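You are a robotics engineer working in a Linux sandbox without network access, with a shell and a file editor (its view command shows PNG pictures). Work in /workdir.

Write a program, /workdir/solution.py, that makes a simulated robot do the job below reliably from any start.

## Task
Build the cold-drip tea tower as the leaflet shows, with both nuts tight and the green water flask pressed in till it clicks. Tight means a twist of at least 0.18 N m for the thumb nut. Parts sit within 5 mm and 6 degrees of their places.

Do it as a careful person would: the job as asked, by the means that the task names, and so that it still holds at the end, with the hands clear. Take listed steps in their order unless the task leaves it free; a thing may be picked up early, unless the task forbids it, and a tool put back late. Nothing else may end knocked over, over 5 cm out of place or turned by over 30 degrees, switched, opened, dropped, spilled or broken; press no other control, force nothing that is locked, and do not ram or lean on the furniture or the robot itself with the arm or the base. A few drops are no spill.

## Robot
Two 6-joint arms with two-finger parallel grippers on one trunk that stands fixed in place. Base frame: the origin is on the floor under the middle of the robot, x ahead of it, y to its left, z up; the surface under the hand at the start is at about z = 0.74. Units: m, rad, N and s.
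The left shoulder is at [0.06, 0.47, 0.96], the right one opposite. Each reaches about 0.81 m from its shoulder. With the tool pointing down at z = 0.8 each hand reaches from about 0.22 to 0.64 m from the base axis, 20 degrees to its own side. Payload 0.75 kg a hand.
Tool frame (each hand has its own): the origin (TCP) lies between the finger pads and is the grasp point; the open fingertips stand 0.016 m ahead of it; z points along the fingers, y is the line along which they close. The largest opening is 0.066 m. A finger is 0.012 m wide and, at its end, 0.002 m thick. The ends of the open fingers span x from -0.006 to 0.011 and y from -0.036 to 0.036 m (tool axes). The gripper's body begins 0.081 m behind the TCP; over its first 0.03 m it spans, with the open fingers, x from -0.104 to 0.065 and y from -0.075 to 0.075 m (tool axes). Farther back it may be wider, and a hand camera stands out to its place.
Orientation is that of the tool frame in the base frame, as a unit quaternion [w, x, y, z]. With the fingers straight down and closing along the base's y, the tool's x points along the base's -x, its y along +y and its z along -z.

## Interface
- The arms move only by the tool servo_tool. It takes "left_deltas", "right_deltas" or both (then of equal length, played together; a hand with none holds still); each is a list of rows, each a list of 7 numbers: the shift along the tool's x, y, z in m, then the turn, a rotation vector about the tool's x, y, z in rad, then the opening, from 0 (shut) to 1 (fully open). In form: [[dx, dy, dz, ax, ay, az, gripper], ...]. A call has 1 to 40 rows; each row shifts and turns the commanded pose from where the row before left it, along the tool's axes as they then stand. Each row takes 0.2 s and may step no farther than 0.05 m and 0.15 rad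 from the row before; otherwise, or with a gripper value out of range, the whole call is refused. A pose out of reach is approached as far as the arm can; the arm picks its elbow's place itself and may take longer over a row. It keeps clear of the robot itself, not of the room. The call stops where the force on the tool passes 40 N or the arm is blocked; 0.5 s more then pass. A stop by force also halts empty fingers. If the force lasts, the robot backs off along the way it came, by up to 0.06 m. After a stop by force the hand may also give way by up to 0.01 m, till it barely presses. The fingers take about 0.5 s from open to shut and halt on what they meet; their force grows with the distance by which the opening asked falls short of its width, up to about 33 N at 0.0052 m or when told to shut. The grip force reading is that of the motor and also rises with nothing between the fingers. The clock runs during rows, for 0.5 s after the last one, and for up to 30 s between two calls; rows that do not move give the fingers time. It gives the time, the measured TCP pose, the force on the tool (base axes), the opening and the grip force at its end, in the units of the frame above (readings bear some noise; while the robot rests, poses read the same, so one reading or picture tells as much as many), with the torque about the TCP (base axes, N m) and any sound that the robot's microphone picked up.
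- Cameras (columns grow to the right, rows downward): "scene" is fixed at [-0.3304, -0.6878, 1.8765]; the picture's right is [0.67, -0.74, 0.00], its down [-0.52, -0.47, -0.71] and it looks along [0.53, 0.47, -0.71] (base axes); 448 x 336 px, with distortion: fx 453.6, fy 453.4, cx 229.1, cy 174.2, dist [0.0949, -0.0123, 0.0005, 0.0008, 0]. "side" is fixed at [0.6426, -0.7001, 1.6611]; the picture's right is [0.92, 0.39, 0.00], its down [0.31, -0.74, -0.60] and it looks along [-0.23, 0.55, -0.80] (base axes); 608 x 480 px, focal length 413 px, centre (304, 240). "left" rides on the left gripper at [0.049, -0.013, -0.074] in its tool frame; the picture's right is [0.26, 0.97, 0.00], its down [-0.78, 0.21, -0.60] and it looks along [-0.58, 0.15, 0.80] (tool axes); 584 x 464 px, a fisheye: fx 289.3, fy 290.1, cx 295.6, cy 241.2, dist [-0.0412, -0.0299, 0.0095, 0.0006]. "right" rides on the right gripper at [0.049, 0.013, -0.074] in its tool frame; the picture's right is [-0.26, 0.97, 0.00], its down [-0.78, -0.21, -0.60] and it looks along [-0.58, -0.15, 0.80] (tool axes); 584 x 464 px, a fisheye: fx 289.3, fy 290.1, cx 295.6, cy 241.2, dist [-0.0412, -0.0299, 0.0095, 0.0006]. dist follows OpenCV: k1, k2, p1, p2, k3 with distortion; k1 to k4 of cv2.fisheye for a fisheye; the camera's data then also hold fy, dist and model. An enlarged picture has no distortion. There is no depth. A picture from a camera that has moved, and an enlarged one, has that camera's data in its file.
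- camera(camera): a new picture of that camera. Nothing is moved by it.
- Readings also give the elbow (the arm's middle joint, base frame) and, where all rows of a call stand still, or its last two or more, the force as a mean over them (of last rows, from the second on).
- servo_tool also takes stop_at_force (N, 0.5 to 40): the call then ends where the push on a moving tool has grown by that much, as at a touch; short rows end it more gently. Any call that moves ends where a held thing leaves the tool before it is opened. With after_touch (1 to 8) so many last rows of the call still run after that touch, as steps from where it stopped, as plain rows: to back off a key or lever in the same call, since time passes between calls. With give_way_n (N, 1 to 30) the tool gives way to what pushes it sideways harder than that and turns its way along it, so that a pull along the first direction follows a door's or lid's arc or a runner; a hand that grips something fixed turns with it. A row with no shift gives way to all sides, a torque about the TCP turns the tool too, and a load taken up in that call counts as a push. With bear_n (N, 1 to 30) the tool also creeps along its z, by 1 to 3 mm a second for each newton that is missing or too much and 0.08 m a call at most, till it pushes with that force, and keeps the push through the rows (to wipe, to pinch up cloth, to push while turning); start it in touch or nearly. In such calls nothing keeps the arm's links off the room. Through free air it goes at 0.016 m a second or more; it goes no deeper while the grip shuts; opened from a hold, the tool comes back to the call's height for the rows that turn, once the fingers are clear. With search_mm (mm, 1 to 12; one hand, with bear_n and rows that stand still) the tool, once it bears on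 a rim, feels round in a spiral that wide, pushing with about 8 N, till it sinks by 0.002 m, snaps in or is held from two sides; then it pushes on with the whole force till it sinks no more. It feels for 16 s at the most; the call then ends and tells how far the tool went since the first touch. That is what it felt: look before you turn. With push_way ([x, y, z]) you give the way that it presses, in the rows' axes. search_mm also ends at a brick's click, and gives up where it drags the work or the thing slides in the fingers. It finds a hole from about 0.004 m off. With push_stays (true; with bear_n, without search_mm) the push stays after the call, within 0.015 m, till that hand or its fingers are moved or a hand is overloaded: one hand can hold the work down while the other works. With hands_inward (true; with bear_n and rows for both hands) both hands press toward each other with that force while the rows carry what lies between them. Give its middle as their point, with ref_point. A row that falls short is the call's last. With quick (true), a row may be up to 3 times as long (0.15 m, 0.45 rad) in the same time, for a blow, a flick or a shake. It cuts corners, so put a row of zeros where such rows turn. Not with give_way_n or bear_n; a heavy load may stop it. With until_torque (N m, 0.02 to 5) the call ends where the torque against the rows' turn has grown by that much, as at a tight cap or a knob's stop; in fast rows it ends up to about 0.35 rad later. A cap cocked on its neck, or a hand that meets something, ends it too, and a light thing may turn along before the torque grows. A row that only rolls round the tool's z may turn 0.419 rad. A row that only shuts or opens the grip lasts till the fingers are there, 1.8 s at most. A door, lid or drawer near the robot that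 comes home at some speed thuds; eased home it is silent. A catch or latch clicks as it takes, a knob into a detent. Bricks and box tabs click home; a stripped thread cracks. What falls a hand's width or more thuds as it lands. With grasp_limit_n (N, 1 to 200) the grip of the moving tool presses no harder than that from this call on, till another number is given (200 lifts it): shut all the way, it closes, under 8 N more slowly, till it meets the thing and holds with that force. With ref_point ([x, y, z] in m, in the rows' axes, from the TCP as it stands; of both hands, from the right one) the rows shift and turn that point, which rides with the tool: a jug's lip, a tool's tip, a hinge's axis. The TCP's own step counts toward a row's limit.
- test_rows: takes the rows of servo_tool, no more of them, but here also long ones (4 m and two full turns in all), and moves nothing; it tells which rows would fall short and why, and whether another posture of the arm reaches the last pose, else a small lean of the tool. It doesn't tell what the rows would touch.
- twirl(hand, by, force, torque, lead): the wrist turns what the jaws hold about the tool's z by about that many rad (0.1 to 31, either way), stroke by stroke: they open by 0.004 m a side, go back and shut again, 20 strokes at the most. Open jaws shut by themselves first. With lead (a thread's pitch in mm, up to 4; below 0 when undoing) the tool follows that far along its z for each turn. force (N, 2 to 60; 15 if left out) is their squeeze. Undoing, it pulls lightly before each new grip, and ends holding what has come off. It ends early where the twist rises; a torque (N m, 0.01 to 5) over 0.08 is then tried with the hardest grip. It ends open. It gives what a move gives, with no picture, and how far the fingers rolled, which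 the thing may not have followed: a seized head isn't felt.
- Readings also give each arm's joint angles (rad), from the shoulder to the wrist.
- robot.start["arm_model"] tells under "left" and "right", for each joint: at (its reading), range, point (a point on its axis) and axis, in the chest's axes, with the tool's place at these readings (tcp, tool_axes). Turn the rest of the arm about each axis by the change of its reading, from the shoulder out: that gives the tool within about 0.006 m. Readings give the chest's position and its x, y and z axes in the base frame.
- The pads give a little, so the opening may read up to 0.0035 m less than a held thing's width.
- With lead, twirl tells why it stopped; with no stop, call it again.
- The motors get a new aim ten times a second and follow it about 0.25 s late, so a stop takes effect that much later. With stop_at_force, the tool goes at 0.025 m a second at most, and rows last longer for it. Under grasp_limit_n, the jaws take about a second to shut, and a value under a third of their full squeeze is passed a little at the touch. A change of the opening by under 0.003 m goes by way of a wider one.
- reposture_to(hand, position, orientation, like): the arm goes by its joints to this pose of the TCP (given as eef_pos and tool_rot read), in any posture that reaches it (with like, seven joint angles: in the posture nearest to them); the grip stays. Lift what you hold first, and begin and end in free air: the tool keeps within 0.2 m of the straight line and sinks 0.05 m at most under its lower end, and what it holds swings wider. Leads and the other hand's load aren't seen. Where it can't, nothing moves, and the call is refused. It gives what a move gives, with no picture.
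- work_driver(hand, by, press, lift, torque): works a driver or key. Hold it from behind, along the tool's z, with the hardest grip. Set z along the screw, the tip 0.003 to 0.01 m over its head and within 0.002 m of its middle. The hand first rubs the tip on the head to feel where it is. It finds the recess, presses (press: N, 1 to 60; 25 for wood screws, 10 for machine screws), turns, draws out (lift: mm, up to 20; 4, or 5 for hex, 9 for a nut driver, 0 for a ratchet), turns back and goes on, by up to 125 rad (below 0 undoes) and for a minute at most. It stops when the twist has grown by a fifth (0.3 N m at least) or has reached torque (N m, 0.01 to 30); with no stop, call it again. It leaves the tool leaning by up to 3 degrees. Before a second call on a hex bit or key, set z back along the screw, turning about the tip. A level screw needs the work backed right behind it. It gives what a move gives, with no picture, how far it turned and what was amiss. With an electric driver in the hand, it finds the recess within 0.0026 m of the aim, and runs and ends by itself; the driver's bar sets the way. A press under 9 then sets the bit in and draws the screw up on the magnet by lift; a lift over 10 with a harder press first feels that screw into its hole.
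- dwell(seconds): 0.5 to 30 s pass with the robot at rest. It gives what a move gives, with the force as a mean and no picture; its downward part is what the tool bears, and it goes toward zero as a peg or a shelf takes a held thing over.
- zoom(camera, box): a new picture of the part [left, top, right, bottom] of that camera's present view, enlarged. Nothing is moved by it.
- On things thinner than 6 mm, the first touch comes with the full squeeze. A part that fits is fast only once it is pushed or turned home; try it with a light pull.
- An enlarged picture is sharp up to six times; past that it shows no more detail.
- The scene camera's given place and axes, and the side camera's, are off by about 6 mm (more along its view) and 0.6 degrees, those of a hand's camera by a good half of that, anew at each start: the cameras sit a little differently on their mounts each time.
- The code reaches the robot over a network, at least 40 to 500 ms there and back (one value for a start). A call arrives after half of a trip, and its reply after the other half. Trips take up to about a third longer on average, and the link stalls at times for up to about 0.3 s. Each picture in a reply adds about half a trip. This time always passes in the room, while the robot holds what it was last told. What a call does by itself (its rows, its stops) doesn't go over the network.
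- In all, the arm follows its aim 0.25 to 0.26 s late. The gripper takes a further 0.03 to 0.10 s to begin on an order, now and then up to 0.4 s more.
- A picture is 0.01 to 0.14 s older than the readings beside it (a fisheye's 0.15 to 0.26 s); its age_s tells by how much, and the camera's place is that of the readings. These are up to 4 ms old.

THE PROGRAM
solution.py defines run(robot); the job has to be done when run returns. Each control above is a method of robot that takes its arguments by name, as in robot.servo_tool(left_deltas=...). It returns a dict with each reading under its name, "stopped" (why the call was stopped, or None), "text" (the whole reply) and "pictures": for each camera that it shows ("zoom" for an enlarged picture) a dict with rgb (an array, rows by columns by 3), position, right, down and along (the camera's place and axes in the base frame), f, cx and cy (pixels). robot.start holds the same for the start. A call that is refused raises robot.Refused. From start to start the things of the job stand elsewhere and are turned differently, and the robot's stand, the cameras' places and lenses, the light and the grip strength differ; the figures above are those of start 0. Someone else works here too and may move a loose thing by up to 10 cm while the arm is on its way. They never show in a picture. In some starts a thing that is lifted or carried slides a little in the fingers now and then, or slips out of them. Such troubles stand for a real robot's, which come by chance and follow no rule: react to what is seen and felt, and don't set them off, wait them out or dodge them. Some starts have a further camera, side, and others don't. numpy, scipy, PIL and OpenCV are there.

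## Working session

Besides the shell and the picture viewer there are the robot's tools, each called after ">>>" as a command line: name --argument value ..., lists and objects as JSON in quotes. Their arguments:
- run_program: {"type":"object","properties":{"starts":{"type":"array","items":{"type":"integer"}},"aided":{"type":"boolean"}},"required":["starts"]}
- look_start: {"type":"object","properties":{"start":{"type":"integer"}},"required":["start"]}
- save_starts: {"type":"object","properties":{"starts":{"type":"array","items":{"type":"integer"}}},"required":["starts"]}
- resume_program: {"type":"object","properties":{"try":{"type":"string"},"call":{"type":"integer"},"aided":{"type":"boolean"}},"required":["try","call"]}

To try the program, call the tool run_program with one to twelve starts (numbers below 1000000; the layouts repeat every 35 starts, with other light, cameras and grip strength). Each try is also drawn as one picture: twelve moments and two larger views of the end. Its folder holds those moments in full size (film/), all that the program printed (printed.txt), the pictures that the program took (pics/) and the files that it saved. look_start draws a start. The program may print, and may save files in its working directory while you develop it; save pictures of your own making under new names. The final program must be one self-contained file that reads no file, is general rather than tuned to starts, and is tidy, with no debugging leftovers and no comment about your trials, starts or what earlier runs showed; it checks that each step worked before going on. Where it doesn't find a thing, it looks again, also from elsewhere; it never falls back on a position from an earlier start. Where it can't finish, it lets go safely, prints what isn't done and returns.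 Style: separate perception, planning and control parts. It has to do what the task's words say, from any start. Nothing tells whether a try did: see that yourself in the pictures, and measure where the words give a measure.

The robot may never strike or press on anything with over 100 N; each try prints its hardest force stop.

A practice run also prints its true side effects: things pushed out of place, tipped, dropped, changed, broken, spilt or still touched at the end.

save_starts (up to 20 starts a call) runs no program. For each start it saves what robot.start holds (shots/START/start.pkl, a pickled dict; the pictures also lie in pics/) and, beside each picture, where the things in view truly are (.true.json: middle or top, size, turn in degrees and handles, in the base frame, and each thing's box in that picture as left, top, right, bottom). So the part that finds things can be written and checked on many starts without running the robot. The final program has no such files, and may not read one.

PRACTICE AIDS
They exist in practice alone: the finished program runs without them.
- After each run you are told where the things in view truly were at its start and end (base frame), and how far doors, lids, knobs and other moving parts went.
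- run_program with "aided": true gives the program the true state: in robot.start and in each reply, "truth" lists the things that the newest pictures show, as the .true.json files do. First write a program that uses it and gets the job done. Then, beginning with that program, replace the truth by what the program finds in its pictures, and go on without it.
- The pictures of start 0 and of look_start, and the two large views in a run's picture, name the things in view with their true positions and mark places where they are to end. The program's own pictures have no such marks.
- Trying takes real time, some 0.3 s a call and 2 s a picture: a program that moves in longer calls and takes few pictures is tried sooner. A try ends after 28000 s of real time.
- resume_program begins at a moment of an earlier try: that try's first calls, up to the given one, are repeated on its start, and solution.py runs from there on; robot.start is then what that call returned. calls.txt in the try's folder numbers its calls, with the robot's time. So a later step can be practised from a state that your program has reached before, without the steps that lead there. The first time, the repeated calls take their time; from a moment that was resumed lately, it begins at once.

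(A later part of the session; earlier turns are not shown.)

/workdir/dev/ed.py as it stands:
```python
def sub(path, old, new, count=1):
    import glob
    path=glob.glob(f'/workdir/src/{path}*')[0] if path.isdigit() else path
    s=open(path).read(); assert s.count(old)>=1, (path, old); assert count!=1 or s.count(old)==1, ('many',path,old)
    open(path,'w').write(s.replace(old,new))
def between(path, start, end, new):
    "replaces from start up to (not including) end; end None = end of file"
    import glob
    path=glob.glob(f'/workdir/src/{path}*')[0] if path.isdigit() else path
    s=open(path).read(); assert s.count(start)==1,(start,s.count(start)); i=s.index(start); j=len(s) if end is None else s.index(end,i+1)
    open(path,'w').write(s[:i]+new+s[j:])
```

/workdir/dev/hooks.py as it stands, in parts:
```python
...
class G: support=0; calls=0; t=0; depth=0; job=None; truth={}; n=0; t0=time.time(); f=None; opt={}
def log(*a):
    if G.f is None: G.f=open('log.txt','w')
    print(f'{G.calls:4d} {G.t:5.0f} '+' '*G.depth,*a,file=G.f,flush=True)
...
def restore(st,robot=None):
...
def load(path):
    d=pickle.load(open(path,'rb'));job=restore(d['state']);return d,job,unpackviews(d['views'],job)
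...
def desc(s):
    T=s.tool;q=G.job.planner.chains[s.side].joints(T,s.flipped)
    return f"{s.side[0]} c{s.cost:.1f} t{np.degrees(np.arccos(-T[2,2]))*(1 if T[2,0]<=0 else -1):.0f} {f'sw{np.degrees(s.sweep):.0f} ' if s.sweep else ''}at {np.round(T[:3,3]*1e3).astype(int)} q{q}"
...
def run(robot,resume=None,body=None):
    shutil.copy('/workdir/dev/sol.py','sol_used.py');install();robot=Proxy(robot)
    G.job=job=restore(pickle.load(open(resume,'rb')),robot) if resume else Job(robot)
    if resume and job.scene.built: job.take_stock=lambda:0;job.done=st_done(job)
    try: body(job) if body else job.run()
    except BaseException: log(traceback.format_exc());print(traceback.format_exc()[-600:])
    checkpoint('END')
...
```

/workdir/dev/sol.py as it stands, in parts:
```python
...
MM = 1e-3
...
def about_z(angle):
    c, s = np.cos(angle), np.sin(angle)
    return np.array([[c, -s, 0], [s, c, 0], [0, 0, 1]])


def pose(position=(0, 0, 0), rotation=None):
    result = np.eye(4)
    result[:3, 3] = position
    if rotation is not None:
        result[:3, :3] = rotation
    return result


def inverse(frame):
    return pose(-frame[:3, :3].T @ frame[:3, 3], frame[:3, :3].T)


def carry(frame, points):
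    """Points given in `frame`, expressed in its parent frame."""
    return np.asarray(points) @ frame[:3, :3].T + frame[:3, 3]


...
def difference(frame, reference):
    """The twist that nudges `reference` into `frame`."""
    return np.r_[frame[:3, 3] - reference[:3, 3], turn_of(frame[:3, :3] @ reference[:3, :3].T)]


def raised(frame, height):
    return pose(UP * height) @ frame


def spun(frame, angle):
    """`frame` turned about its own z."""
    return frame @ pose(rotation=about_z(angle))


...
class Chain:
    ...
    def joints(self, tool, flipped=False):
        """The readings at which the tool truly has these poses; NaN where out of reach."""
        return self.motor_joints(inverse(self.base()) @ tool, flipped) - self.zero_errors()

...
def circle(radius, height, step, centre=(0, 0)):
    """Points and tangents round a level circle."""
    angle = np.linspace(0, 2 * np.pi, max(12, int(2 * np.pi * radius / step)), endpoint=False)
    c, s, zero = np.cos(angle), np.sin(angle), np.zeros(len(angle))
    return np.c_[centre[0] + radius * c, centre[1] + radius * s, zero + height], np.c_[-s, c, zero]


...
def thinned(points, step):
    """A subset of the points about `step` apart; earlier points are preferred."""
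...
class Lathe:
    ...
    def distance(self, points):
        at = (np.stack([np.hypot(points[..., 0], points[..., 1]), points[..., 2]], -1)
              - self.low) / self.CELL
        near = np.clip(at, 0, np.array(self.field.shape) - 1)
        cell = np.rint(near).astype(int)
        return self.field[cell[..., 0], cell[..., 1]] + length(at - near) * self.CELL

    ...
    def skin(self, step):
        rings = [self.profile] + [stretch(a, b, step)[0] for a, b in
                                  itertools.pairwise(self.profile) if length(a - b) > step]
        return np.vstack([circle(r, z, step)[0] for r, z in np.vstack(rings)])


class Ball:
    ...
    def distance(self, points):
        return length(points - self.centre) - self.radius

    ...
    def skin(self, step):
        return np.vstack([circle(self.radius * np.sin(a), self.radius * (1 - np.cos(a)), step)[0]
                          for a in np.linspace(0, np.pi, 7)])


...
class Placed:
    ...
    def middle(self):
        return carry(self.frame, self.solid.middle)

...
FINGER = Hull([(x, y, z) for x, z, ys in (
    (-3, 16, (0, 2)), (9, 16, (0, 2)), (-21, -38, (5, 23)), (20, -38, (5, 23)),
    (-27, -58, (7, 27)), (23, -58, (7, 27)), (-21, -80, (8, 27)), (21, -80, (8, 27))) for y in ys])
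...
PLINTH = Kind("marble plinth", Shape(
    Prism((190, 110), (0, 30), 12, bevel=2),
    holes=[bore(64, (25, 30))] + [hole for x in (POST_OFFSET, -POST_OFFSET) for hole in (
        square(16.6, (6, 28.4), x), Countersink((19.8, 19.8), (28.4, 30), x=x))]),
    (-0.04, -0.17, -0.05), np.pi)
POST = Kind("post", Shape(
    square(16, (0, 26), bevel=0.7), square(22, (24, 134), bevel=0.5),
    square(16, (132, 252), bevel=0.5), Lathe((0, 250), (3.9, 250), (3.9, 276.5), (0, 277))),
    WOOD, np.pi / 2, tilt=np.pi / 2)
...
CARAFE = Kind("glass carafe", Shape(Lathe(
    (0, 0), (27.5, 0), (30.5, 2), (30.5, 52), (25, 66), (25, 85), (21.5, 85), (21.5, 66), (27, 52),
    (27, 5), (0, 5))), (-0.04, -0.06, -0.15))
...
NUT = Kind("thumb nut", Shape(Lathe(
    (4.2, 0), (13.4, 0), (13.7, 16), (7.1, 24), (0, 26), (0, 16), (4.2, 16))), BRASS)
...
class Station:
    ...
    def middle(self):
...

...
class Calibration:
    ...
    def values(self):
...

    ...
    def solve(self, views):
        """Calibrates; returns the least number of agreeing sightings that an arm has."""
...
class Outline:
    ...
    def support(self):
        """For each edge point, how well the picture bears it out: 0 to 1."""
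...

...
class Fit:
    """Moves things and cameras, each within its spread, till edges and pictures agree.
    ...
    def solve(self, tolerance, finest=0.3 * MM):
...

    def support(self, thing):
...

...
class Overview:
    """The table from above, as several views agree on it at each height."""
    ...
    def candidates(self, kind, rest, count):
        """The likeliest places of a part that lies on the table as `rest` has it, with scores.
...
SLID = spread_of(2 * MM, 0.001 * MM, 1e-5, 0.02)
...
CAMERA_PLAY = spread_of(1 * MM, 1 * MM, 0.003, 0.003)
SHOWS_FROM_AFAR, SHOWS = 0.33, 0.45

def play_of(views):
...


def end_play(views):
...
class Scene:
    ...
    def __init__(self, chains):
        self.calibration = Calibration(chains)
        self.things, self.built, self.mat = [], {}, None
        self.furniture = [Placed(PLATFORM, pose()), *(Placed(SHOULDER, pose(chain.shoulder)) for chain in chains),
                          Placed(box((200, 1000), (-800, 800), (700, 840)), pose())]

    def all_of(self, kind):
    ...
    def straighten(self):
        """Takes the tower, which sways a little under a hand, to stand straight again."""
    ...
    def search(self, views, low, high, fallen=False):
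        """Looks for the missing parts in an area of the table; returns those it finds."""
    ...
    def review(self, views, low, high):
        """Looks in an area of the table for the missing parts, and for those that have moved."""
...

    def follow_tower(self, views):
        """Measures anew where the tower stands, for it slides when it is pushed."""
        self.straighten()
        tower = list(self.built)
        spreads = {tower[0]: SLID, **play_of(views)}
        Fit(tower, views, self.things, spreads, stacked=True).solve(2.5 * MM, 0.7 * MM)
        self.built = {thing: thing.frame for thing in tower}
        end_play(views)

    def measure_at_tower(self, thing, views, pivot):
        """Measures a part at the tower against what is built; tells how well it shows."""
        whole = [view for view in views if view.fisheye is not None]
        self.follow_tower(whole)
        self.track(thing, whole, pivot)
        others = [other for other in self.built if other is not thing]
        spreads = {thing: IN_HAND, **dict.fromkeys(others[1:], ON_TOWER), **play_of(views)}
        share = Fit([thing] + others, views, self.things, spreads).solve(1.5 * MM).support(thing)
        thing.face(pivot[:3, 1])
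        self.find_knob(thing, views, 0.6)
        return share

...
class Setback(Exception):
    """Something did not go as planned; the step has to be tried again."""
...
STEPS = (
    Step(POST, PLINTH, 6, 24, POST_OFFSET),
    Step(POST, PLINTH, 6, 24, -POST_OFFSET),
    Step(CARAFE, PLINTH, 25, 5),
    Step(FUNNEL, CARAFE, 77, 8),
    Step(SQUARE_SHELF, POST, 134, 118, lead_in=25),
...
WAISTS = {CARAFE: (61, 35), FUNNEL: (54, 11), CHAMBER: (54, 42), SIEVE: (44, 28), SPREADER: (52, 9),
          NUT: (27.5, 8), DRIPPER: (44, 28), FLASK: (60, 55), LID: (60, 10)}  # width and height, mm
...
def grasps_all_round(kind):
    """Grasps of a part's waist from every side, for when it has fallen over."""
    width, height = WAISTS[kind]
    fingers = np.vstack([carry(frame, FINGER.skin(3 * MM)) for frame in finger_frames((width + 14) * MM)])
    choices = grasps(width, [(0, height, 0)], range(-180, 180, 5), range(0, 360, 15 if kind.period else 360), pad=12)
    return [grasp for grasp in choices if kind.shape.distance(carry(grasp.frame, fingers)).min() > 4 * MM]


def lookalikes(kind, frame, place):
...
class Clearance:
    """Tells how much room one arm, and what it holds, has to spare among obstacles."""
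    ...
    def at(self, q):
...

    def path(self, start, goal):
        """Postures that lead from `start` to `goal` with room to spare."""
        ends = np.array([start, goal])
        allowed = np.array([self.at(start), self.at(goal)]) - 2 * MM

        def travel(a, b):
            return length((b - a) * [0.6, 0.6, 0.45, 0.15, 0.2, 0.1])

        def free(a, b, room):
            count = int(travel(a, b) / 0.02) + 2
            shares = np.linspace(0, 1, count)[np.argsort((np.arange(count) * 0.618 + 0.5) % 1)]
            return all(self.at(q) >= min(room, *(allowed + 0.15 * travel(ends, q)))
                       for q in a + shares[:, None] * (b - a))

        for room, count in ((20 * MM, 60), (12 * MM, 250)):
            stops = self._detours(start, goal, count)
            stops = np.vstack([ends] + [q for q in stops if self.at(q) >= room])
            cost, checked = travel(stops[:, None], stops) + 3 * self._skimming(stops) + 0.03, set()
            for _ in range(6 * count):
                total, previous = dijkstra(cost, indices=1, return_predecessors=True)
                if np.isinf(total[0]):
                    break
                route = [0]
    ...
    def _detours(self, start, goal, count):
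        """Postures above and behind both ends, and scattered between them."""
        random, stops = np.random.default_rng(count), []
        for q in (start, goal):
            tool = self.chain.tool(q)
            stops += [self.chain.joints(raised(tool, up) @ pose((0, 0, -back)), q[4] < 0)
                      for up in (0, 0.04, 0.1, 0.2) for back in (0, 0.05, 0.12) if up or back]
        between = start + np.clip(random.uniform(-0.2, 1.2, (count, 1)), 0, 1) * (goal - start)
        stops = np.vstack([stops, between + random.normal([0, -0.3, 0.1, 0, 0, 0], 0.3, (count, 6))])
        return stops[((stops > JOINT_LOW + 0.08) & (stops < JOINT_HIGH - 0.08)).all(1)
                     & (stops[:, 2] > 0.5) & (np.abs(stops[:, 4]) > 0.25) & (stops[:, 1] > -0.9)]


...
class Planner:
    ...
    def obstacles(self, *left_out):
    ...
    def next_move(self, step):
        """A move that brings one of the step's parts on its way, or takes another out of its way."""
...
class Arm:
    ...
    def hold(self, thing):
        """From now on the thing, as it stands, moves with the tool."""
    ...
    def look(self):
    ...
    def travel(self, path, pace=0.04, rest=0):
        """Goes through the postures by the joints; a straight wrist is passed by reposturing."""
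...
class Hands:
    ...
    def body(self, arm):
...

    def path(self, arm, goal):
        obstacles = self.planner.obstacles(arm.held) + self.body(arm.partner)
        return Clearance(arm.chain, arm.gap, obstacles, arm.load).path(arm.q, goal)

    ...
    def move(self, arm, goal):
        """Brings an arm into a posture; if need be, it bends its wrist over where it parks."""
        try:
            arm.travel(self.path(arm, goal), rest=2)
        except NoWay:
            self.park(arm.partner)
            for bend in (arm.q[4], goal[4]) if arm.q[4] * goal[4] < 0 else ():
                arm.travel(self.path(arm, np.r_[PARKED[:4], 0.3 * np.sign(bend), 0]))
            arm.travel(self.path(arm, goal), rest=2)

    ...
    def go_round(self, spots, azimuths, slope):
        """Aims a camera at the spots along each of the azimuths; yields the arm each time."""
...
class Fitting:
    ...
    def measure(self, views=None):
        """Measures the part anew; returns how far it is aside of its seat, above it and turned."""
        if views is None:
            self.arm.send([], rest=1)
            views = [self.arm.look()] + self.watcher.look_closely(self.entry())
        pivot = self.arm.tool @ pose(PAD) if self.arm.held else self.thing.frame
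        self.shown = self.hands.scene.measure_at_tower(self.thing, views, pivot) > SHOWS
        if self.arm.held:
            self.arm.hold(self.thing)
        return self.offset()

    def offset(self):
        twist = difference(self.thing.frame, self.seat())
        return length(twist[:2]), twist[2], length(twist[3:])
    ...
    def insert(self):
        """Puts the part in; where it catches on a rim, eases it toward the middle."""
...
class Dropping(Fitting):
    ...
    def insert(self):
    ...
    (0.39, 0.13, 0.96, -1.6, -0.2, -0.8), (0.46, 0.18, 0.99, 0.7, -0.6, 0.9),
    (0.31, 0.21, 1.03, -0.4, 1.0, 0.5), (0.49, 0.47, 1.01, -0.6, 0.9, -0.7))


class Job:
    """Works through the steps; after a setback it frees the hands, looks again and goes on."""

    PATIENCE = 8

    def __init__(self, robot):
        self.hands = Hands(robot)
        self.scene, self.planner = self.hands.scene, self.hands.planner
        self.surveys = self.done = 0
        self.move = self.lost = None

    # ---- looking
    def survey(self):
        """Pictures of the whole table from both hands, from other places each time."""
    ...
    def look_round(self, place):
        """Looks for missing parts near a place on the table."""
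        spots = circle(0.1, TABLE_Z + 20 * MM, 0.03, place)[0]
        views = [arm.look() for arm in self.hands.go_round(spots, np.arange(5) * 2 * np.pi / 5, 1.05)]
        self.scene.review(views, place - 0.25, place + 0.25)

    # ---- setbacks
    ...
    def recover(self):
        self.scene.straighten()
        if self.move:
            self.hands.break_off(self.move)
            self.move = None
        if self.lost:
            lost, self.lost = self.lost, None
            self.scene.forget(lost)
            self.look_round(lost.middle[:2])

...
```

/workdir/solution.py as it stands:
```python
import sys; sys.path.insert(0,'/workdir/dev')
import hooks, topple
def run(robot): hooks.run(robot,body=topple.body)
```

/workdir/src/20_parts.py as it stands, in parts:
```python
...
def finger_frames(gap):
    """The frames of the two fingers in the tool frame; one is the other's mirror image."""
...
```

```bash
cd /workdir; sed -n '1,/^class Overview/p' src/35_edges.py
```

```text
# ======================================================================================
# Perception: fitting parts to the edges in pictures
# ======================================================================================

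def clearness(contrast):
    return contrast ** 2 / (contrast ** 2 + 0.012 ** 2)


class Outline:
    """The edges of one thing that one view should show."""

    def __init__(self, thing, view, screens):
        self.thing, self.view = thing, view
        eye = within(thing.frame, view.eye)
        step = np.clip(5 * length(eye - thing.solid.middle) / view.focal[0], 2 * MM, 4 * MM)
        points, tangents = thing.solid.edges(eye, step)
        places = carry(thing.frame, points)
        keep = view.shows(view.project(places)) & (np.abs((unit(eye - points) * tangents).sum(1)) < 0.97)
        for screen in screens:
            if screen is not thing and keep.any() and self._may_hide(screen):
                keep[keep] = ~screen.hides(places[keep], view.eye, self._margin(screen))
        self.points, self.tangents = points[keep], tangents[keep]

    @staticmethod
    def _margin(screen):
        return -0.2 * MM if isinstance(screen, Thing) else 1.0 * MM

    def _may_hide(self, screen):
        ways = np.array([screen.middle, self.thing.middle]) - self.view.eye
        reaches = np.array([screen.solid.reach, self.thing.solid.reach]) / length(ways)
        apart = np.arccos(np.clip(unit(ways[0]) @ unit(ways[1]), -1, 1))
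        return reaches.max() > 1 or apart < np.arcsin(reaches).sum()

    def match(self, tolerance):
        """Looks across each edge point for the likeliest edge in the picture.

        Gives the points, the pixels by which they move across the edge for a shift, the
        pixels by which they miss, the tolerance in pixels and the edges' contrast.
        """
        places = carry(self.thing.frame, self.points)
        pixels, slopes = self.view.slopes(places)
        along = unit(np.einsum("nij,nj->ni", slopes, self.tangents @ self.thing.frame[:3, :3].T))
        across = along[:, ::-1] * [1, -1]
        rates = np.einsum("ni,nij->nj", across, slopes)
        spread = np.clip(tolerance * length(rates), 0.7, 24)
        reach = int(2.5 * spread.max()) + 3
        steps = np.arange(-reach, reach + 1)
        line = pixels[:, None] + steps[:, None] * across[:, None]
        strip = np.mean([self.view.tones_at(line + aside * along[:, None]) for aside in (-2.4, -1.2, 0, 1.2, 2.4)], 0)
        contrast = length(strip[:, 2:] - strip[:, :-2]) / 2
        before, here, after = contrast[:, :-2], contrast[:, 1:-1], contrast[:, 2:]
        peak = (here > before) & (here >= after)
        offsets = steps[2:-2] + peak * (before - after) / (2 * np.minimum(before - 2 * here + after, -1e-6))
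        here = here * peak
        best = (clearness(here) * np.sqrt(here) * np.exp(-0.5 * (offsets / spread[:, None]) ** 2)).argmax(1)
        rows = np.arange(len(best))
        return places, rates, offsets[rows, best], spread, here[rows, best]

    def support(self):
        """For each edge point, how well the picture bears it out: 0 to 1."""
        _, _, miss, spread, contrast = self.match(0.6 * MM)
        odds = (contrast / (2.3 * self.view.grain)) ** 4
        return odds / (1 + odds) * np.exp(-0.5 * (miss / spread) ** 2)

    def darkness(self):
        """How much darker than the picture at large it is just inside the edge points."""
        inside = carry(self.thing.frame, 0.7 * self.points + 0.3 * self.points.mean(0))
        return self.view.usual_tone[0] - self.view.tones_of(inside)[:, 0]


def outlines_of(things, views, screens):
    found = [Outline(thing, view, pieces + list(screens))
             for view, pieces in ((view, view.station.robot_pieces()) for view in views) for thing in things
             if view.shows(view.project(carry(thing.frame, thing.solid.skin))).any()]
    return [outline for outline in found if len(outline.points) >= 6]


def support_of(thing, outlines):
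    """The share of a thing's edges that the pictures bear out.

    It is reckoned for the edges across each of the thing's axes, and the least one counts.
    """
    outlines = [outline for outline in outlines if outline.thing is thing]
    if sum(len(outline.points) for outline in outlines) < 20:
        return 0.0
    across = 1.001 - np.vstack([outline.tangents for outline in outlines]) ** 2
    return (np.concatenate([outline.support() for outline in outlines]) @ across / across.sum(0)).min()


class Fit:
    """Moves things and cameras, each within its spread, till edges and pictures agree.

    `spreads` gives for each thing and station that may move six standard deviations: of the
    shift of its middle and of its turn, in base axes. If the things are `stacked`, they all
    move with the first one.
    """

    def __init__(self, things, views, screens, spreads, calibration=None, stacked=False):
        self.things, self.views, self.screens, self.calibration = things, views, screens, calibration
        self.movers = {body: body for body in spreads} | dict.fromkeys(things * stacked, things[0])
        self.slots = {body: slice(6 * i, 6 * i + 6) for i, body in enumerate(spreads)}
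        self.prior = np.diag(np.concatenate(list(spreads.values())) ** -2.0)
        self.moved = np.zeros(len(self.prior))
        self.arms = slice(len(self.prior), None)
        if calibration:
            self.prior = block_diag(self.prior, calibration.information)
            self.moved = np.r_[self.moved, calibration.values() - calibration.mean]
        self.outlines = []

    def solve(self, tolerance, finest=0.3 * MM):
        count = 3 + int(3 * np.log(tolerance / finest))
        for k, tolerance in enumerate(np.r_[np.geomspace(tolerance, finest, count), finest]):
            if k in (0, count // 2):
                self.outlines = outlines_of(self.things, self.views, self.screens)
            self._step(tolerance)
        return self

    def support(self, thing):
        return support_of(thing, self.outlines)

    def _step(self, tolerance):
        information, pull = self.prior.copy(), -self.prior @ self.moved
        for outline in self.outlines:
            thing, view = outline.thing, outline.view
            places, rates, miss, spread, contrast = outline.match(tolerance)
            rows = np.zeros((len(miss), len(pull)))
            by_camera = -np.c_[rates, np.cross(places - view.eye, rates)]
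            if mover := self.movers.get(thing):
                rows[:, self.slots[mover]] = np.c_[rates, np.cross(places - mover.middle, rates)]
            if view.station in self.slots:
                rows[:, self.slots[view.station]] = by_camera
            elif self.calibration:
                rows[:, self.arms] = by_camera @ self.calibration.jacobian(view.station)
            weighted = rows.T * (clearness(contrast) / (1 + (miss / spread) ** 2) ** 2 / spread ** 2 / 2)
            information += weighted @ rows
            pull += weighted @ miss
        step = np.linalg.solve(information, pull)
        self.moved += step
        motions = {body: nudged(pose(body.middle), step[slot]) @ pose(-body.middle)
                   for body, slot in self.slots.items()}
        for body, mover in self.movers.items():
            body.frame = motions[mover] @ body.frame
        if self.calibration:
            self.calibration.shift(step[self.arms], self.views)


def spread_of(level, height, tilt, yaw):
    return np.array([level, level, height, tilt, tilt, yaw])


# ======================================================================================
# Perception: finding parts on the table
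# ======================================================================================

def tint_of(tone):
    return np.stack([tone[..., 0] - tone[..., 1], tone[..., 2] - tone[..., 1], tone[..., 1]], -1)


class Overview:
```

```bash
cd /workdir; cat > dev/towershare.py <<'E'
from hooks import *
import glob,random
random.seed(0);F=glob.glob('runs/03[01]_*/m/*_tower_*.pkl')+glob.glob('runs/029_*/m/*_tower_*.pkl');random.shuffle(F)
def share(sc,V):
    sc.straighten();tower=list(sc.built)
    f=Fit(tower,V,sc.things,{tower[0]:SLID,**play_of(V)},stacked=True).solve(2.5*MM,.7*MM)
    r=np.concatenate([o.support() for o in f.outlines]).mean() if f.outlines else 0;end_play(V);return r
R={}
for p in F[:150]:
    d,job,V=load(p);sc=job.scene;V=[v for v in V if v.fisheye is not None];B=dict(sc.built);row=[share(sc,V)]
    for dist,ang in ((.02,.25),(.07,0)):
        P=list(B.values())[0];a=random.uniform(0,6.28);M=pose(about_z(a)[:,0]*dist)@spun(P,ang)@inverse(P)
        sc.built={t:M@f for t,f in B.items()};row.append(share(sc,V))
    R.setdefault(p.split('_')[-1][:-4],[]).append(row)
np.set_printoptions(precision=2)
for k,r in R.items(): r=np.array(r);print(k,len(r),'right min/med',r[:,0].min().round(2),np.median(r[:,0]).round(2),'wrong med',np.median(r[:,1:],0),'max',r[:,1:].max(0))
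E
time ./q dev/towershare.py
```

```text
spreader 13 right min/med 0.61 0.72 wrong med [0.23 0.16] max [0.31 0.25]
funnel 8 right min/med 0.74 0.77 wrong med [0.25 0.21] max [0.29 0.28]
squar 11 right min/med 0.63 0.69 wrong med [0.23 0.13] max [0.29 0.2 ]
carafe 18 right min/med 0.68 0.73 wrong med [0.23 0.17] max [0.41 0.27]
chamber 9 right min/med 0.68 0.73 wrong med [0.27 0.2 ] max [0.34 0.3 ]
flask 7 right min/med 0.64 0.68 wrong med [0.24 0.21] max [0.27 0.33]
nut 24 right min/med 0.19 0.67 wrong med [0.21 0.17] max [0.3  0.25]
sieve 8 right min/med 0.66 0.71 wrong med [0.25 0.19] max [0.34 0.26]
post 23 right min/med 0.58 0.71 wrong med [0.23 0.19] max [0.45 0.44]
ball 10 right min/med 0.58 0.72 wrong med [0.23 0.19] max [0.25 0.21]
dripper 6 right min/med 0.68 0.69 wrong med [0.25 0.17] max [0.27 0.21]
lid 3 right min/med 0.67 0.7 wrong med [0.2  0.21] max [0.22 0.21]
round 10 right min/med 0.56 0.63 wrong med [0.23 0.15] max [0.32 0.28]
real	2m21.173s
user	2m20.836s
sys	0m0.256s
```

```bash
cd /workdir; cat > /tmp/e.py <<'E'
import sys;sys.path.insert(0,'dev')
from ed import *
between('40','    def follow_tower','    def measure_at_tower','''    def follow_tower(self, views, plinths=()):
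        """Measures anew where the tower stands, for it slides when it is pushed.

        It is sought where it was, and with its plinth in each of the further poses given.
        """
        tower, best = list(self.built), (TOWER_SHOWS, self.built)
        was = self.built[tower[0]]
        for plinth in [was, *plinths]:
            plinth = spun(plinth, np.pi * (plinth[:3, 0] @ was[:3, 0] < 0))
            for thing in tower:
                thing.frame = plinth @ inverse(was) @ self.built[thing]
            spreads = {tower[0]: (4 if plinths else 1) * SLID, **play_of(views)}
            outlines = Fit(tower, views, self.things, spreads, stacked=True).solve(2.5 * MM, 0.7 * MM).outlines
            share = np.concatenate([[0], *(outline.support() for outline in outlines)]).mean()
            best = max(best, (share, {thing: thing.frame for thing in tower}), key=lambda found: found[0])
            end_play(views)
        self.tower_shows, self.built = best[0] > TOWER_SHOWS, best[1]
        self.straighten()

    def find_tower(self, views):
        place = self.all_of(PLINTH)[0].middle[:2]
        guesses = Overview(views, place - 0.25, place + 0.25).candidates(PLINTH, PLINTH.rest, 5)
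        self.follow_tower(views, [guess.frame for _, guess in guesses])

''')
sub('40','SHOWS_FROM_AFAR, SHOWS = 0.33, 0.45','SHOWS_FROM_AFAR, TOWER_SHOWS, SHOWS = 0.33, 0.39, 0.45  # shares of the edges that the pictures must bear out')
sub('40','self.things, self.built, self.mat = [], {}, None','self.things, self.built, self.tower_shows, self.mat = [], {}, True, None')
sub('70','''        if self.arm.held:
            self.arm.hold(self.thing)
        return self.offset()
''','''        if self.arm.held:
            self.arm.hold(self.thing)
        if not self.hands.scene.tower_shows:
            raise Setback("the tower is no longer where it was")
        return self.offset()
''')
sub('70','''        views = [arm.look() for arm in self.hands.go_round(spots, np.arange(5) * 2 * np.pi / 5, 1.05)]
        self.scene.review(views, place - 0.25, place + 0.25)
''','''        views = [arm.look() for arm in self.hands.go_round(spots, ALL_ROUND, 1.05)]
        self.scene.review(views, place - 0.25, place + 0.25)

    def look_for_tower(self):
        spots = np.vstack([circle(0.14, thing.middle[2], 0.1, thing.middle[:2])[0] for thing in self.scene.built])
        self.scene.find_tower([arm.look() for arm in self.hands.go_round(thinned(spots, 0.08), ALL_ROUND, 0.9)])
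        if not self.scene.tower_shows:
            self.scene.find_tower(self.survey())
        if not self.scene.tower_shows:
            raise Setback("the tower is nowhere to be seen")
''')
sub('70','''        if self.lost:
            lost,''','''        if not self.scene.tower_shows:
            self.look_for_tower()
        if self.lost:
            lost,''')
sub('70','''(0.49, 0.47, 1.01, -0.6, 0.9, -0.7))
''','''(0.49, 0.47, 1.01, -0.6, 0.9, -0.7))
ALL_ROUND = np.arange(5) * 2 * np.pi / 5
''')
sub('70','''        self.lost = None
        with contextlib''','''        self.lost, self.scene.tower_shows = None, True
        with contextlib''')
sub('70','PATIENCE = 8','PATIENCE = 12')
E
python3 /tmp/e.py; cat > /tmp/t.py <<'E'
from hooks import *
import glob,random
random.seed(0);F=sorted(glob.glob('runs/031_start1[45]*/m/*_search.pkl'));random.shuffle(F)
for p in F[:14]+glob.glob('runs/031_start159/m/1*search.pkl')[:2]:
    d,job,V=load(p);sc=job.scene;B=dict(sc.built);P=list(B.values())[0];a=random.uniform(0,6.28);M=pose(about_z(a)[:,0]*.05)@spun(P,.25)@inverse(P)
    sc.built={t:M@f for t,f in B.items()};sc.straighten();t0=time.time();sc.find_tower(V)
    print(p,len(V),len(B),sc.tower_shows,difference(list(sc.built.values())[0],P)*1e3,f'{time.time()-t0:.0f}s')
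E
./p /tmp/t.py
```

```text
runs/031_start147/m/1871_search.pkl 5 14 True [-1.3  3.2 -0.1  0.1 -0.6 -6.2] 2s
runs/031_start142/m/1515_search.pkl 5 15 True [ 0.3  0.5  0.2  0.8 -1.3 -2.2] 6s
runs/031_start149/m/1354_search.pkl 5 13 True [ 0.6  0.3 -0.2  0.3 -0.4  1.7] 4s
runs/031_start150/m/0285_search.pkl 5 4 True [ 0.6  0.5  0.2  0.2 -2.1 -2.6] 2s
runs/031_start147/m/2009_search.pkl 20 14 True [-0.1 -0.3 -0.1  0.1 -0.6 -4.2] 23s
runs/031_start140/m/1493_search.pkl 5 14 True [  0.4 -58.8   0.    1.   -1.5   7.6] 4s
runs/031_start140/m/1443_search.pkl 5 14 True [ 0.7  0.4  0.   1.  -1.5 -5.3] 3s
runs/031_start149/m/0975_search.pkl 5 12 True [ 0.8 -0.2 -0.2  0.3 -0.4  1.6] 4s
runs/031_start140/m/0595_search.pkl 5 10 False [ 42.   27.1   0.    0.4   0.3 250. ] 2s
runs/031_start155/m/0665_search.pkl 5 9 True [ 0.5  0.7  0.2  1.8 -1.5 -0.1] 6s
runs/031_start147/m/2063_search.pkl 19 14 True [-0.  -0.1 -0.1  0.1 -0.6 -4.7] 25s
runs/031_start140/m/0514_search.pkl 5 9 True [ 0.   0.6  0.   1.  -1.5 -2.4] 5s
runs/031_start140/m/1429_search.pkl 18 14 False [-49.9   3.4   0.    0.4   0.3 250. ] 25s
runs/031_start149/m/1427_search.pkl 5 13 True [ 0.6 -0.1 -0.2  0.3 -0.4 -2.6] 8s
```

```bash
cd /workdir; ./lg 031_start147 | grep -vE "nudge|travel|repos|lower|gap" | grep -B3 -A3 "free path" | cut -c1-190 | head -40; ./lg 031_start140 | grep -B14 -A2 "missed the sieve" | grep -v nudge | cut -c1-190 | head -30;  ./lg 031_start150 | grep -B14 -A2 "missed the sieve" | grep -v nudge | cut -c1-190 | head -30
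```

```text
 388 613 measure funnel 0.82 change [-0.5 -0 0.3 2.2 3.7 -0.2] off seat [-0 0 0.9 2.2 3.7 0] true [530 -150 852] y-114.0 t0
 388 613 CHECKPOINT STEP square-holed shelf real 1361 cpu 141 03:31
 388 613 plan fit squar r c1.2 t50 at [473 -291 760] q[0.6 0.6 2.2 0.9 -0.7 -0.3] > r c0.3 t50 at [524 -223 899] q[0.2 0.6 1.5 1 1.1 -1.9]
 389 621 SETBACK make the right arm has no free path
 391 624 CHECKPOINT STEP square-holed shelf real 1378 cpu 144 03:31
 391 624 plan fit squar r c1.3 t55 at [480 -291 759] q[0.6 0.7 2.2 0.9 -0.8 -0.2] > r c0.4 t55 at [524 -216 899] q[0.2 0.6 1.5 1.1 1.1 -1.9]
 391 624 SETBACK make the right arm has no free path
 393 629 CHECKPOINT STEP square-holed shelf real 1386 cpu 147 03:31
 393 629 plan fit squar r c1.3 t45 at [466 -290 760] q[0.6 0.6 2.2 1 -0.6 -0.4] > r c0.4 t45 at [524 -230 900] q[0.2 0.6 1.5 0.9 1.1 -1.8]
 393 629 SETBACK make the right arm has no free path
 395 634 CHECKPOINT STEP square-holed shelf real 1394 cpu 150 03:31
 395 634 plan fit squar r c1.2 t50 at [481 -291 760] q[0.6 0.6 2.2 0.9 -0.6 -0.3] > r c0.5 t50 at [524 -215 899] q[0.2 0.6 1.5 1 1.1 -1.9]
 395 634 SETBACK make the right arm has no free path
 397 638 CHECKPOINT STEP square-holed shelf real 1402 cpu 153 03:32
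 397 638 plan fit squar r c1.3 t45 at [474 -291 760] q[0.6 0.6 2.2 1.1 -0.5 -0.5] > r c0.7 t45 at [524 -222 900] q[0.2 0.6 1.5 0.9 1.1 -1.8]
 401 652 confirm squar True 0.71 [0.3 -0.6 0 -0 0.2 1.8] [547.5 -295 746.3]
```

```bash
cd /workdir; ./lg 031_start147 388 401 | cut -c1-140 | head -30; cat > /tmp/t.py <<'E'
from hooks import *
job=restore(pickle.load(open('runs/031_start147/ck/391.pkl','rb')));G.job=job
m=job.planner.next_move(STEPS[4]);print(desc(m.take));a=job.hands.arms['right'];s=m.take
g=a.chain.joints(raised(s.tool,s.rise),s.flipped);np.set_printoptions(precision=2)
C=Clearance(a.chain,a.gap,job.planner.obstacles()+job.hands.body(a.partner))
print(a.q,g,C.at(a.q),C.at(g),a.gap,s.rise)
print([round(C.at(a.q+(g-a.q)*t)*1e3) for t in np.linspace(0,1,21)])
for q in C._detours(a.q,g,60)[:22]: print(q,round(C.at(q)*1e3),end=' ')
E
./q /tmp/t.py; grep -h "missed" runs/031*/printed.txt
```

```text
 388 613 measure funnel 0.82 change [-0.5 -0 0.3 2.2 3.7 -0.2] off seat [-0 0 0.9 2.2 3.7 0] true [530 -150 852] y-114.0 t0
 388 613 CHECKPOINT STEP square-holed shelf real 1361 cpu 141 03:31
 388 613 plan fit squar r c1.2 t50 at [473 -291 760] q[0.6 0.6 2.2 0.9 -0.7 -0.3] > r c0.3 t50 at [524 -223 899] q[0.2 0.6 1.5 1 1.1 -1.9]
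 389 621 travel l 1 dq [1.9 3.3 -3.2 -0.1 9.3 -0]
 389 621 SETBACK make the right arm has no free path
 390 623 gap r (0.066,) 65.8
 391 624 gap r (0.066,) 65.8
 391 624 CHECKPOINT STEP square-holed shelf real 1378 cpu 144 03:31
 391 624 plan fit squar r c1.3 t55 at [480 -291 759] q[0.6 0.7 2.2 0.9 -0.8 -0.2] > r c0.4 t55 at [524 -216 899] q[0.2 0.6 1.5 1.1 1.1 -1.9]
 391 624 SETBACK make the right arm has no free path
 392 628 gap r (0.066,) 65.8
 393 629 gap r (0.066,) 65.8
 393 629 CHECKPOINT STEP square-holed shelf real 1386 cpu 147 03:31
 393 629 plan fit squar r c1.3 t45 at [466 -290 760] q[0.6 0.6 2.2 1 -0.6 -0.4] > r c0.4 t45 at [524 -230 900] q[0.2 0.6 1.5 0.9 1.1 -1.8]
 393 629 SETBACK make the right arm has no free path
 394 633 gap r (0.066,) 65.8
 395 634 gap r (0.066,) 65.8
 395 634 CHECKPOINT STEP square-holed shelf real 1394 cpu 150 03:31
 395 634 plan fit squar r c1.2 t50 at [481 -291 760] q[0.6 0.6 2.2 0.9 -0.6 -0.3] > r c0.5 t50 at [524 -215 899] q[0.2 0.6 1.5 1 1.1 -1.9]
 395 634 SETBACK make the right arm has no free path
 396 638 gap r (0.066,) 65.8
 397 638 gap r (0.066,) 65.8
 397 638 CHECKPOINT STEP square-holed shelf real 1402 cpu 153 03:32
 397 638 plan fit squar r c1.3 t45 at [474 -291 760] q[0.6 0.6 2.2 1.1 -0.5 -0.5] > r c0.7 t45 at [524 -222 900] q[0.2 0.6 1.5 0.9 1.1 -1.8]
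 399 648 reposture r dq [0.8 37.8 -0.9 -14 11.9 5.9]
 400 652 travel r 4 dq [-0.3 5.9 -2 3.6 1.9 2]
 401 652 confirm squar True 0.71 [0.3 -0.6 0 -0 0.2 1.8] [547.5 -295 746.3]
r c1.2 t50 at [ 473 -291  760] q[ 0.6  0.6  2.2  0.9 -0.7 -0.3]
[ 0.59  0.85  0.77  0.03  1.48 -0.25] [ 0.61  0.48  2.21  1.08 -0.6  -0.48] 0.006949960137346299 0.01995790482988409 0.0658 0.04073120402822424
[7, 0, -5, -7, -10, -10, -11, -12, -8, -7, -7, -9, -11, -8, -13, -13, -10, -2, 12, 13, 20]
[ 0.59  0.85  0.59  0.03  1.65 -0.25] 11 [ 0.59  0.85  0.63  0.03  1.61 -0.25] 8 [ 0.69  0.33  2.33  1.23 -0.62 -0.57] 30 [ 0.84  0.09  2.45  1.53 -0.67 -0.78] 30 [ 0.61  0.36  2.22  1.26 -0.55 -0.69] 30 [ 0.69  0.19  2.32  1.44 -0.58 -0.82] 30 [ 0.84 -0.04  2.42  1.75 -0.67 -1.06] 30 [ 0.61  0.18  2.2   1.61 -0.52 -1.09] 30 [ 0.69  0.02  2.27  1.79 -0.59 -1.24] 30 [ 0.84 -0.19  2.33  2.03 -0.75 -1.43] 30 [ 0.61 -0.03  2.06  2.16 -0.62 -1.73] 30 [ 0.69 -0.16  2.09  2.25 -0.74 -1.8 ] 30 [ 0.84 -0.33  2.09  2.32 -0.95 -1.85] 30 [ 1.38  0.37  1.09 -0.21  0.98 -0.4 ] 30 [ 0.6   0.17  0.7  -0.06  1.93 -0.57] 30 [ 0.73  0.64  0.76 -0.24  1.69 -0.36] 30 [ 0.98  0.72  1.9   1.12 -0.75 -0.95] 4 [ 0.47  0.41  2.18  1.12 -0.81  0.09] 30 [ 0.42  0.65  2.02  0.53  0.31 -0.13] -61 [ 0.62  0.53  1.43 -0.01  1.26 -0.13] 3 [ 0.75  0.66  0.8   0.11  2.07 -0.06] 30 [ 0.72  0.69  1.38  0.56  0.38 -0.25] -11 Setback: the fingers missed the sieve
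Setback: the fingers missed the sieve
```

```bash
cd /workdir; cat > /tmp/e.py <<'E'
import sys;sys.path.insert(0,'dev')
from ed import *
sub('50','for room, count in ((20 * MM, 60), (12 * MM, 250)):','for room, count in ((20 * MM, 60), (12 * MM, 250), (6 * MM, 400)):')
sub('50','''        stops = np.vstack([stops, between + random.normal([0, -0.3, 0.1, 0, 0, 0], 0.3, (count, 6))])
''','''        scatter = random.normal([0, -0.3, 0.1, 0, 0, 0], 0.3, (count, 6))
        scatter[200:] /= 3
        stops = np.vstack([stops, between + scatter])
''')
E
python3 /tmp/e.py; cat >> /tmp/t.py <<'E'
t0=time.time();P=C.path(a.q,g);print('\nPATH',P,time.time()-t0)
for u,v in itertools.pairwise([a.q,*P]): print([round(C.at(u+(v-u)*t)*1e3) for t in np.linspace(0,1,21)])
E
./p /tmp/t.py | sed -n '/PATH/,$p'; ./lg 031_start140 | grep -E "sieve" | cut -c1-190 | head -12; ./lg 031_start150 | grep -E "sieve" | cut -c1-190 | head -12
```

```text
PATH [[ 0.63  0.69  0.75 -0.06  1.49 -0.23]
 [ 0.79  0.46  1.07  0.14  1.15 -0.45]
 [ 0.61  0.22  2.23  1.28 -0.52 -0.34]
 [ 0.61  0.48  2.21  1.08 -0.6  -0.48]] 2.9256865978240967
[7, 7, 6, 6, 7, 8, 8, 8, 8, 9, 10, 11, 13, 14, 15, 17, 18, 20, 21, 22, 23]
[23, 23, 23, 24, 26, 29, 30, 27, 21, 15, 11, 8, 6, 6, 10, 16, 22, 28, 30, 30, 30]
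[30, 30, 30, 30, 30, 30, 25, 18, 16, 13, 12, 10, 14, 27, 21, 16, 10, 7, 22, 12, 30]
[30, 29, 29, 29, 29, 29, 29, 29, 30, 30, 30, 30, 30, 30, 30, 30, 30, 30, 27, 23, 20]
 395 564 confirm sieve True 0.84 [0.1 -0.2 0 -0.4 0.1 -0] [378.6 254.3 768.9]
 405 576 STATE sieve [378.6 254.3 768.9] 0 true [382 254 769] y76.0 t0
 405 576 CHECKPOINT STEP sieve real 1332 cpu 107 03:30
 405 576 plan fit sieve l c0.1 t-60 at [385 263 799] q[-0.1 0.7 1.8 -0.9 1.4 -0.6] > l c0.8 t-60 at [467 -50 963] q[-1.1 0.8 1 1.1 1 1.6]
 407 583 confirm sieve True 0.70 [1.4 -0.8 -0 -0.2 0.1 -0] [380.1 253.6 768.9]
 421 610 measure sieve 0.83 change [-0.4 0.2 0.2 2.2 -0.6 -0] off seat [2 1.1 67.7 11.8 8.2 -0] true [483 -50 1000] y-170.0 t1
 428 616 measure sieve 0.85 change [-0.2 0 -1.4 -0.8 12.7 0.3] off seat [-0.3 0.8 50.2 -0.3 8.4 -0] true [480 -50 983] y-174.0 t1
 446 633 measure sieve 0.87 change [-0.1 0.4 0.2 0.2 2.7 -0] off seat [1.6 0.2 0.5 -9.9 -12.2 0] true [481 -50 933] y-174.0 t1
 455 642 measure sieve 0.84 change [1.4 -0.3 -0 3.2 -2.3 -0.3] off seat [1.2 0.4 0.3 3.2 -2.3 0] true [481 -51 933] y-174.0 t0
 285 389 confirm sieve True 0.68 [0.1 -0.4 -0.1 -0.3 -0 0] [508.3 495.1 768.8]
 324 450 confirm sieve True 0.72 [-0 0.4 -0.1 -0.2 -0 0] [508.3 495.4 768.7]
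 493 661 confirm sieve True 0.88 [-0.7 0.1 -0 -0.1 0.1 -0] [507.6 495.5 768.6]
 504 672 STATE sieve [507.6 495.5 768.6] 0 true [508 495 769] y111.0 t0
 504 672 CHECKPOINT STEP sieve real 1546 cpu 125 03:34
 504 672 plan fit sieve l c0.2 t-60 at [505 485 799] q[-0.3 0.8 1.7 1.1 1.3 0.7] > l c0.8 t-60 at [522 3 963] q[-0.9 0.7 1.2 1.1 0.7 1.7]
 506 679 confirm sieve True 0.77 [1.9 -0.6 -0 0.1 0 -0] [509.5 494.9 768.6]
 518 698 measure sieve 0.83 change [0.8 -0.3 0.2 -5.1 1.8 -0.5] off seat [-0.7 0.1 69.7 8 4.6 0] true [531 0 1002] y18.0 t0
 525 703 measure sieve 0.83 change [0 0.3 0.2 2.4 -2.9 -0.5] off seat [0.9 -0.2 52.3 8.5 4 0] true [532 0 985] y18.0 t0
 543 717 measure sieve 0.88 change [1.6 0.3 -0.3 2 -17.4 0.1] off seat [1.5 -0.2 0.2 3.4 -11.1 -0] true [533 0 933] y17.0 t0
 551 724 measure sieve 0.85 change [0.2 1 -0 4.9 -10.6 -0.7] off seat [1.3 0.5 0.2 4.9 -10.6 -0] true [532 0 933] y18.0 t0
```

```bash
cd /workdir; cat > /tmp/e.py <<'E'
import sys;sys.path.insert(0,'dev')
from ed import *
sub('50','''    def path(self, start, goal):
        """Postures that lead from `start` to `goal` with room to spare."""''','''    def path(self, start, goal, narrow=False):
        """Postures that lead from `start` to `goal` with room to spare; with less if it may be `narrow`."""''')
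sub('50','(12 * MM, 250), (6 * MM, 400)):','(12 * MM, 250), (6 * MM, 400))[:2 + narrow]:')
sub('50','count = int(travel(a, b) / 0.02) + 2','count = int(travel(a, b) / room) + 2')
sub('50','''    fingers = np.vstack([carry(frame, FINGER.skin(3 * MM)) for frame in finger_frames((width + 14) * MM)])
''','''    fingers = np.array([np.vstack([carry(frame, FINGER.skin(3 * MM)) for frame in finger_frames(gap * MM)])
                        for gap in (width + 2, width + 14)])
''')
sub('50','''    return [grasp for grasp in choices if kind.shape.distance(carry(grasp.frame, fingers)).min() > 4 * MM]
''','''    return [grasp for grasp in choices
            if (kind.shape.distance(carry(grasp.frame, fingers)).min(1) > [0, 4 * MM]).all()]
''')
sub('65','''    def path(self, arm, goal):''','''    def path(self, arm, goal, narrow=True):''')
sub('65','.path(arm.q, goal)','.path(arm.q, goal, narrow)')
sub('65','''        try:
            arm.travel(self.path(arm, goal), rest=2)''','''        try:
            arm.travel(self.path(arm, goal, narrow=False), rest=2)''')
E
python3 /tmp/e.py; ./p -c "
from hooks import *
print({k.name:len(grasps_all_round(k)) for k in WAISTS})"; time ./q dev/fallen.py 3 6 14 11
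cat > dev/shove.py <<'E'
"practice: falsifies the belief about the tower once, in every third run"
from hooks import *
def body(job):
    for i in range(99):
        try: os.mkdir(f'/tmp/slot{i}');break
        except FileExistsError: pass
    old=job.do;todo={0:POST,3:CARAFE,6:NUT}.get(i);todo=[todo]
    def do(step):
        if step.kind is todo[0]:
            todo[0]=None;sc=job.scene;P=list(sc.built.values())[0];M=pose((0,.06,0)) if i==0 else spun(P,.2)@inverse(P)
            sc.built={t:M@f for t,f in sc.built.items()};sc.straighten();log('SHOVED');print('belief shoved')
        old(step)
    job.do=do;job.run()
E
printf "import sys; sys.path.insert(0,'/workdir/dev')\nimport hooks, shove\ndef run(robot): hooks.run(robot,body=shove.body)\n" > solution.py; rm -rf /tmp/slot*; df -h /workdir | tail -1
```

```text
{'glass carafe': 72, 'china funnel': 72, 'leaf chamber': 72, 'sieve': 48, 'drip spreader': 72, 'thumb nut': 72, 'brass dripper': 980, 'green water flask': 72, 'walnut lid': 72}
sieve 84 0s f f f
sieve 180 3s s84f s84f s84f
walnut lid 147 4s s40f s40f FAIL[ 71 -11]
walnut lid 180 4s s70f s70f s80f
thumb nut 90 1s f f f
thumb nut 130 2s f s90f f
thumb nut 180 4s s90f s90f s90f
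/dev/vda        252G   11G   71G  13% /
real	0m21.469s
user	0m37.517s
sys	0m0.215s
```

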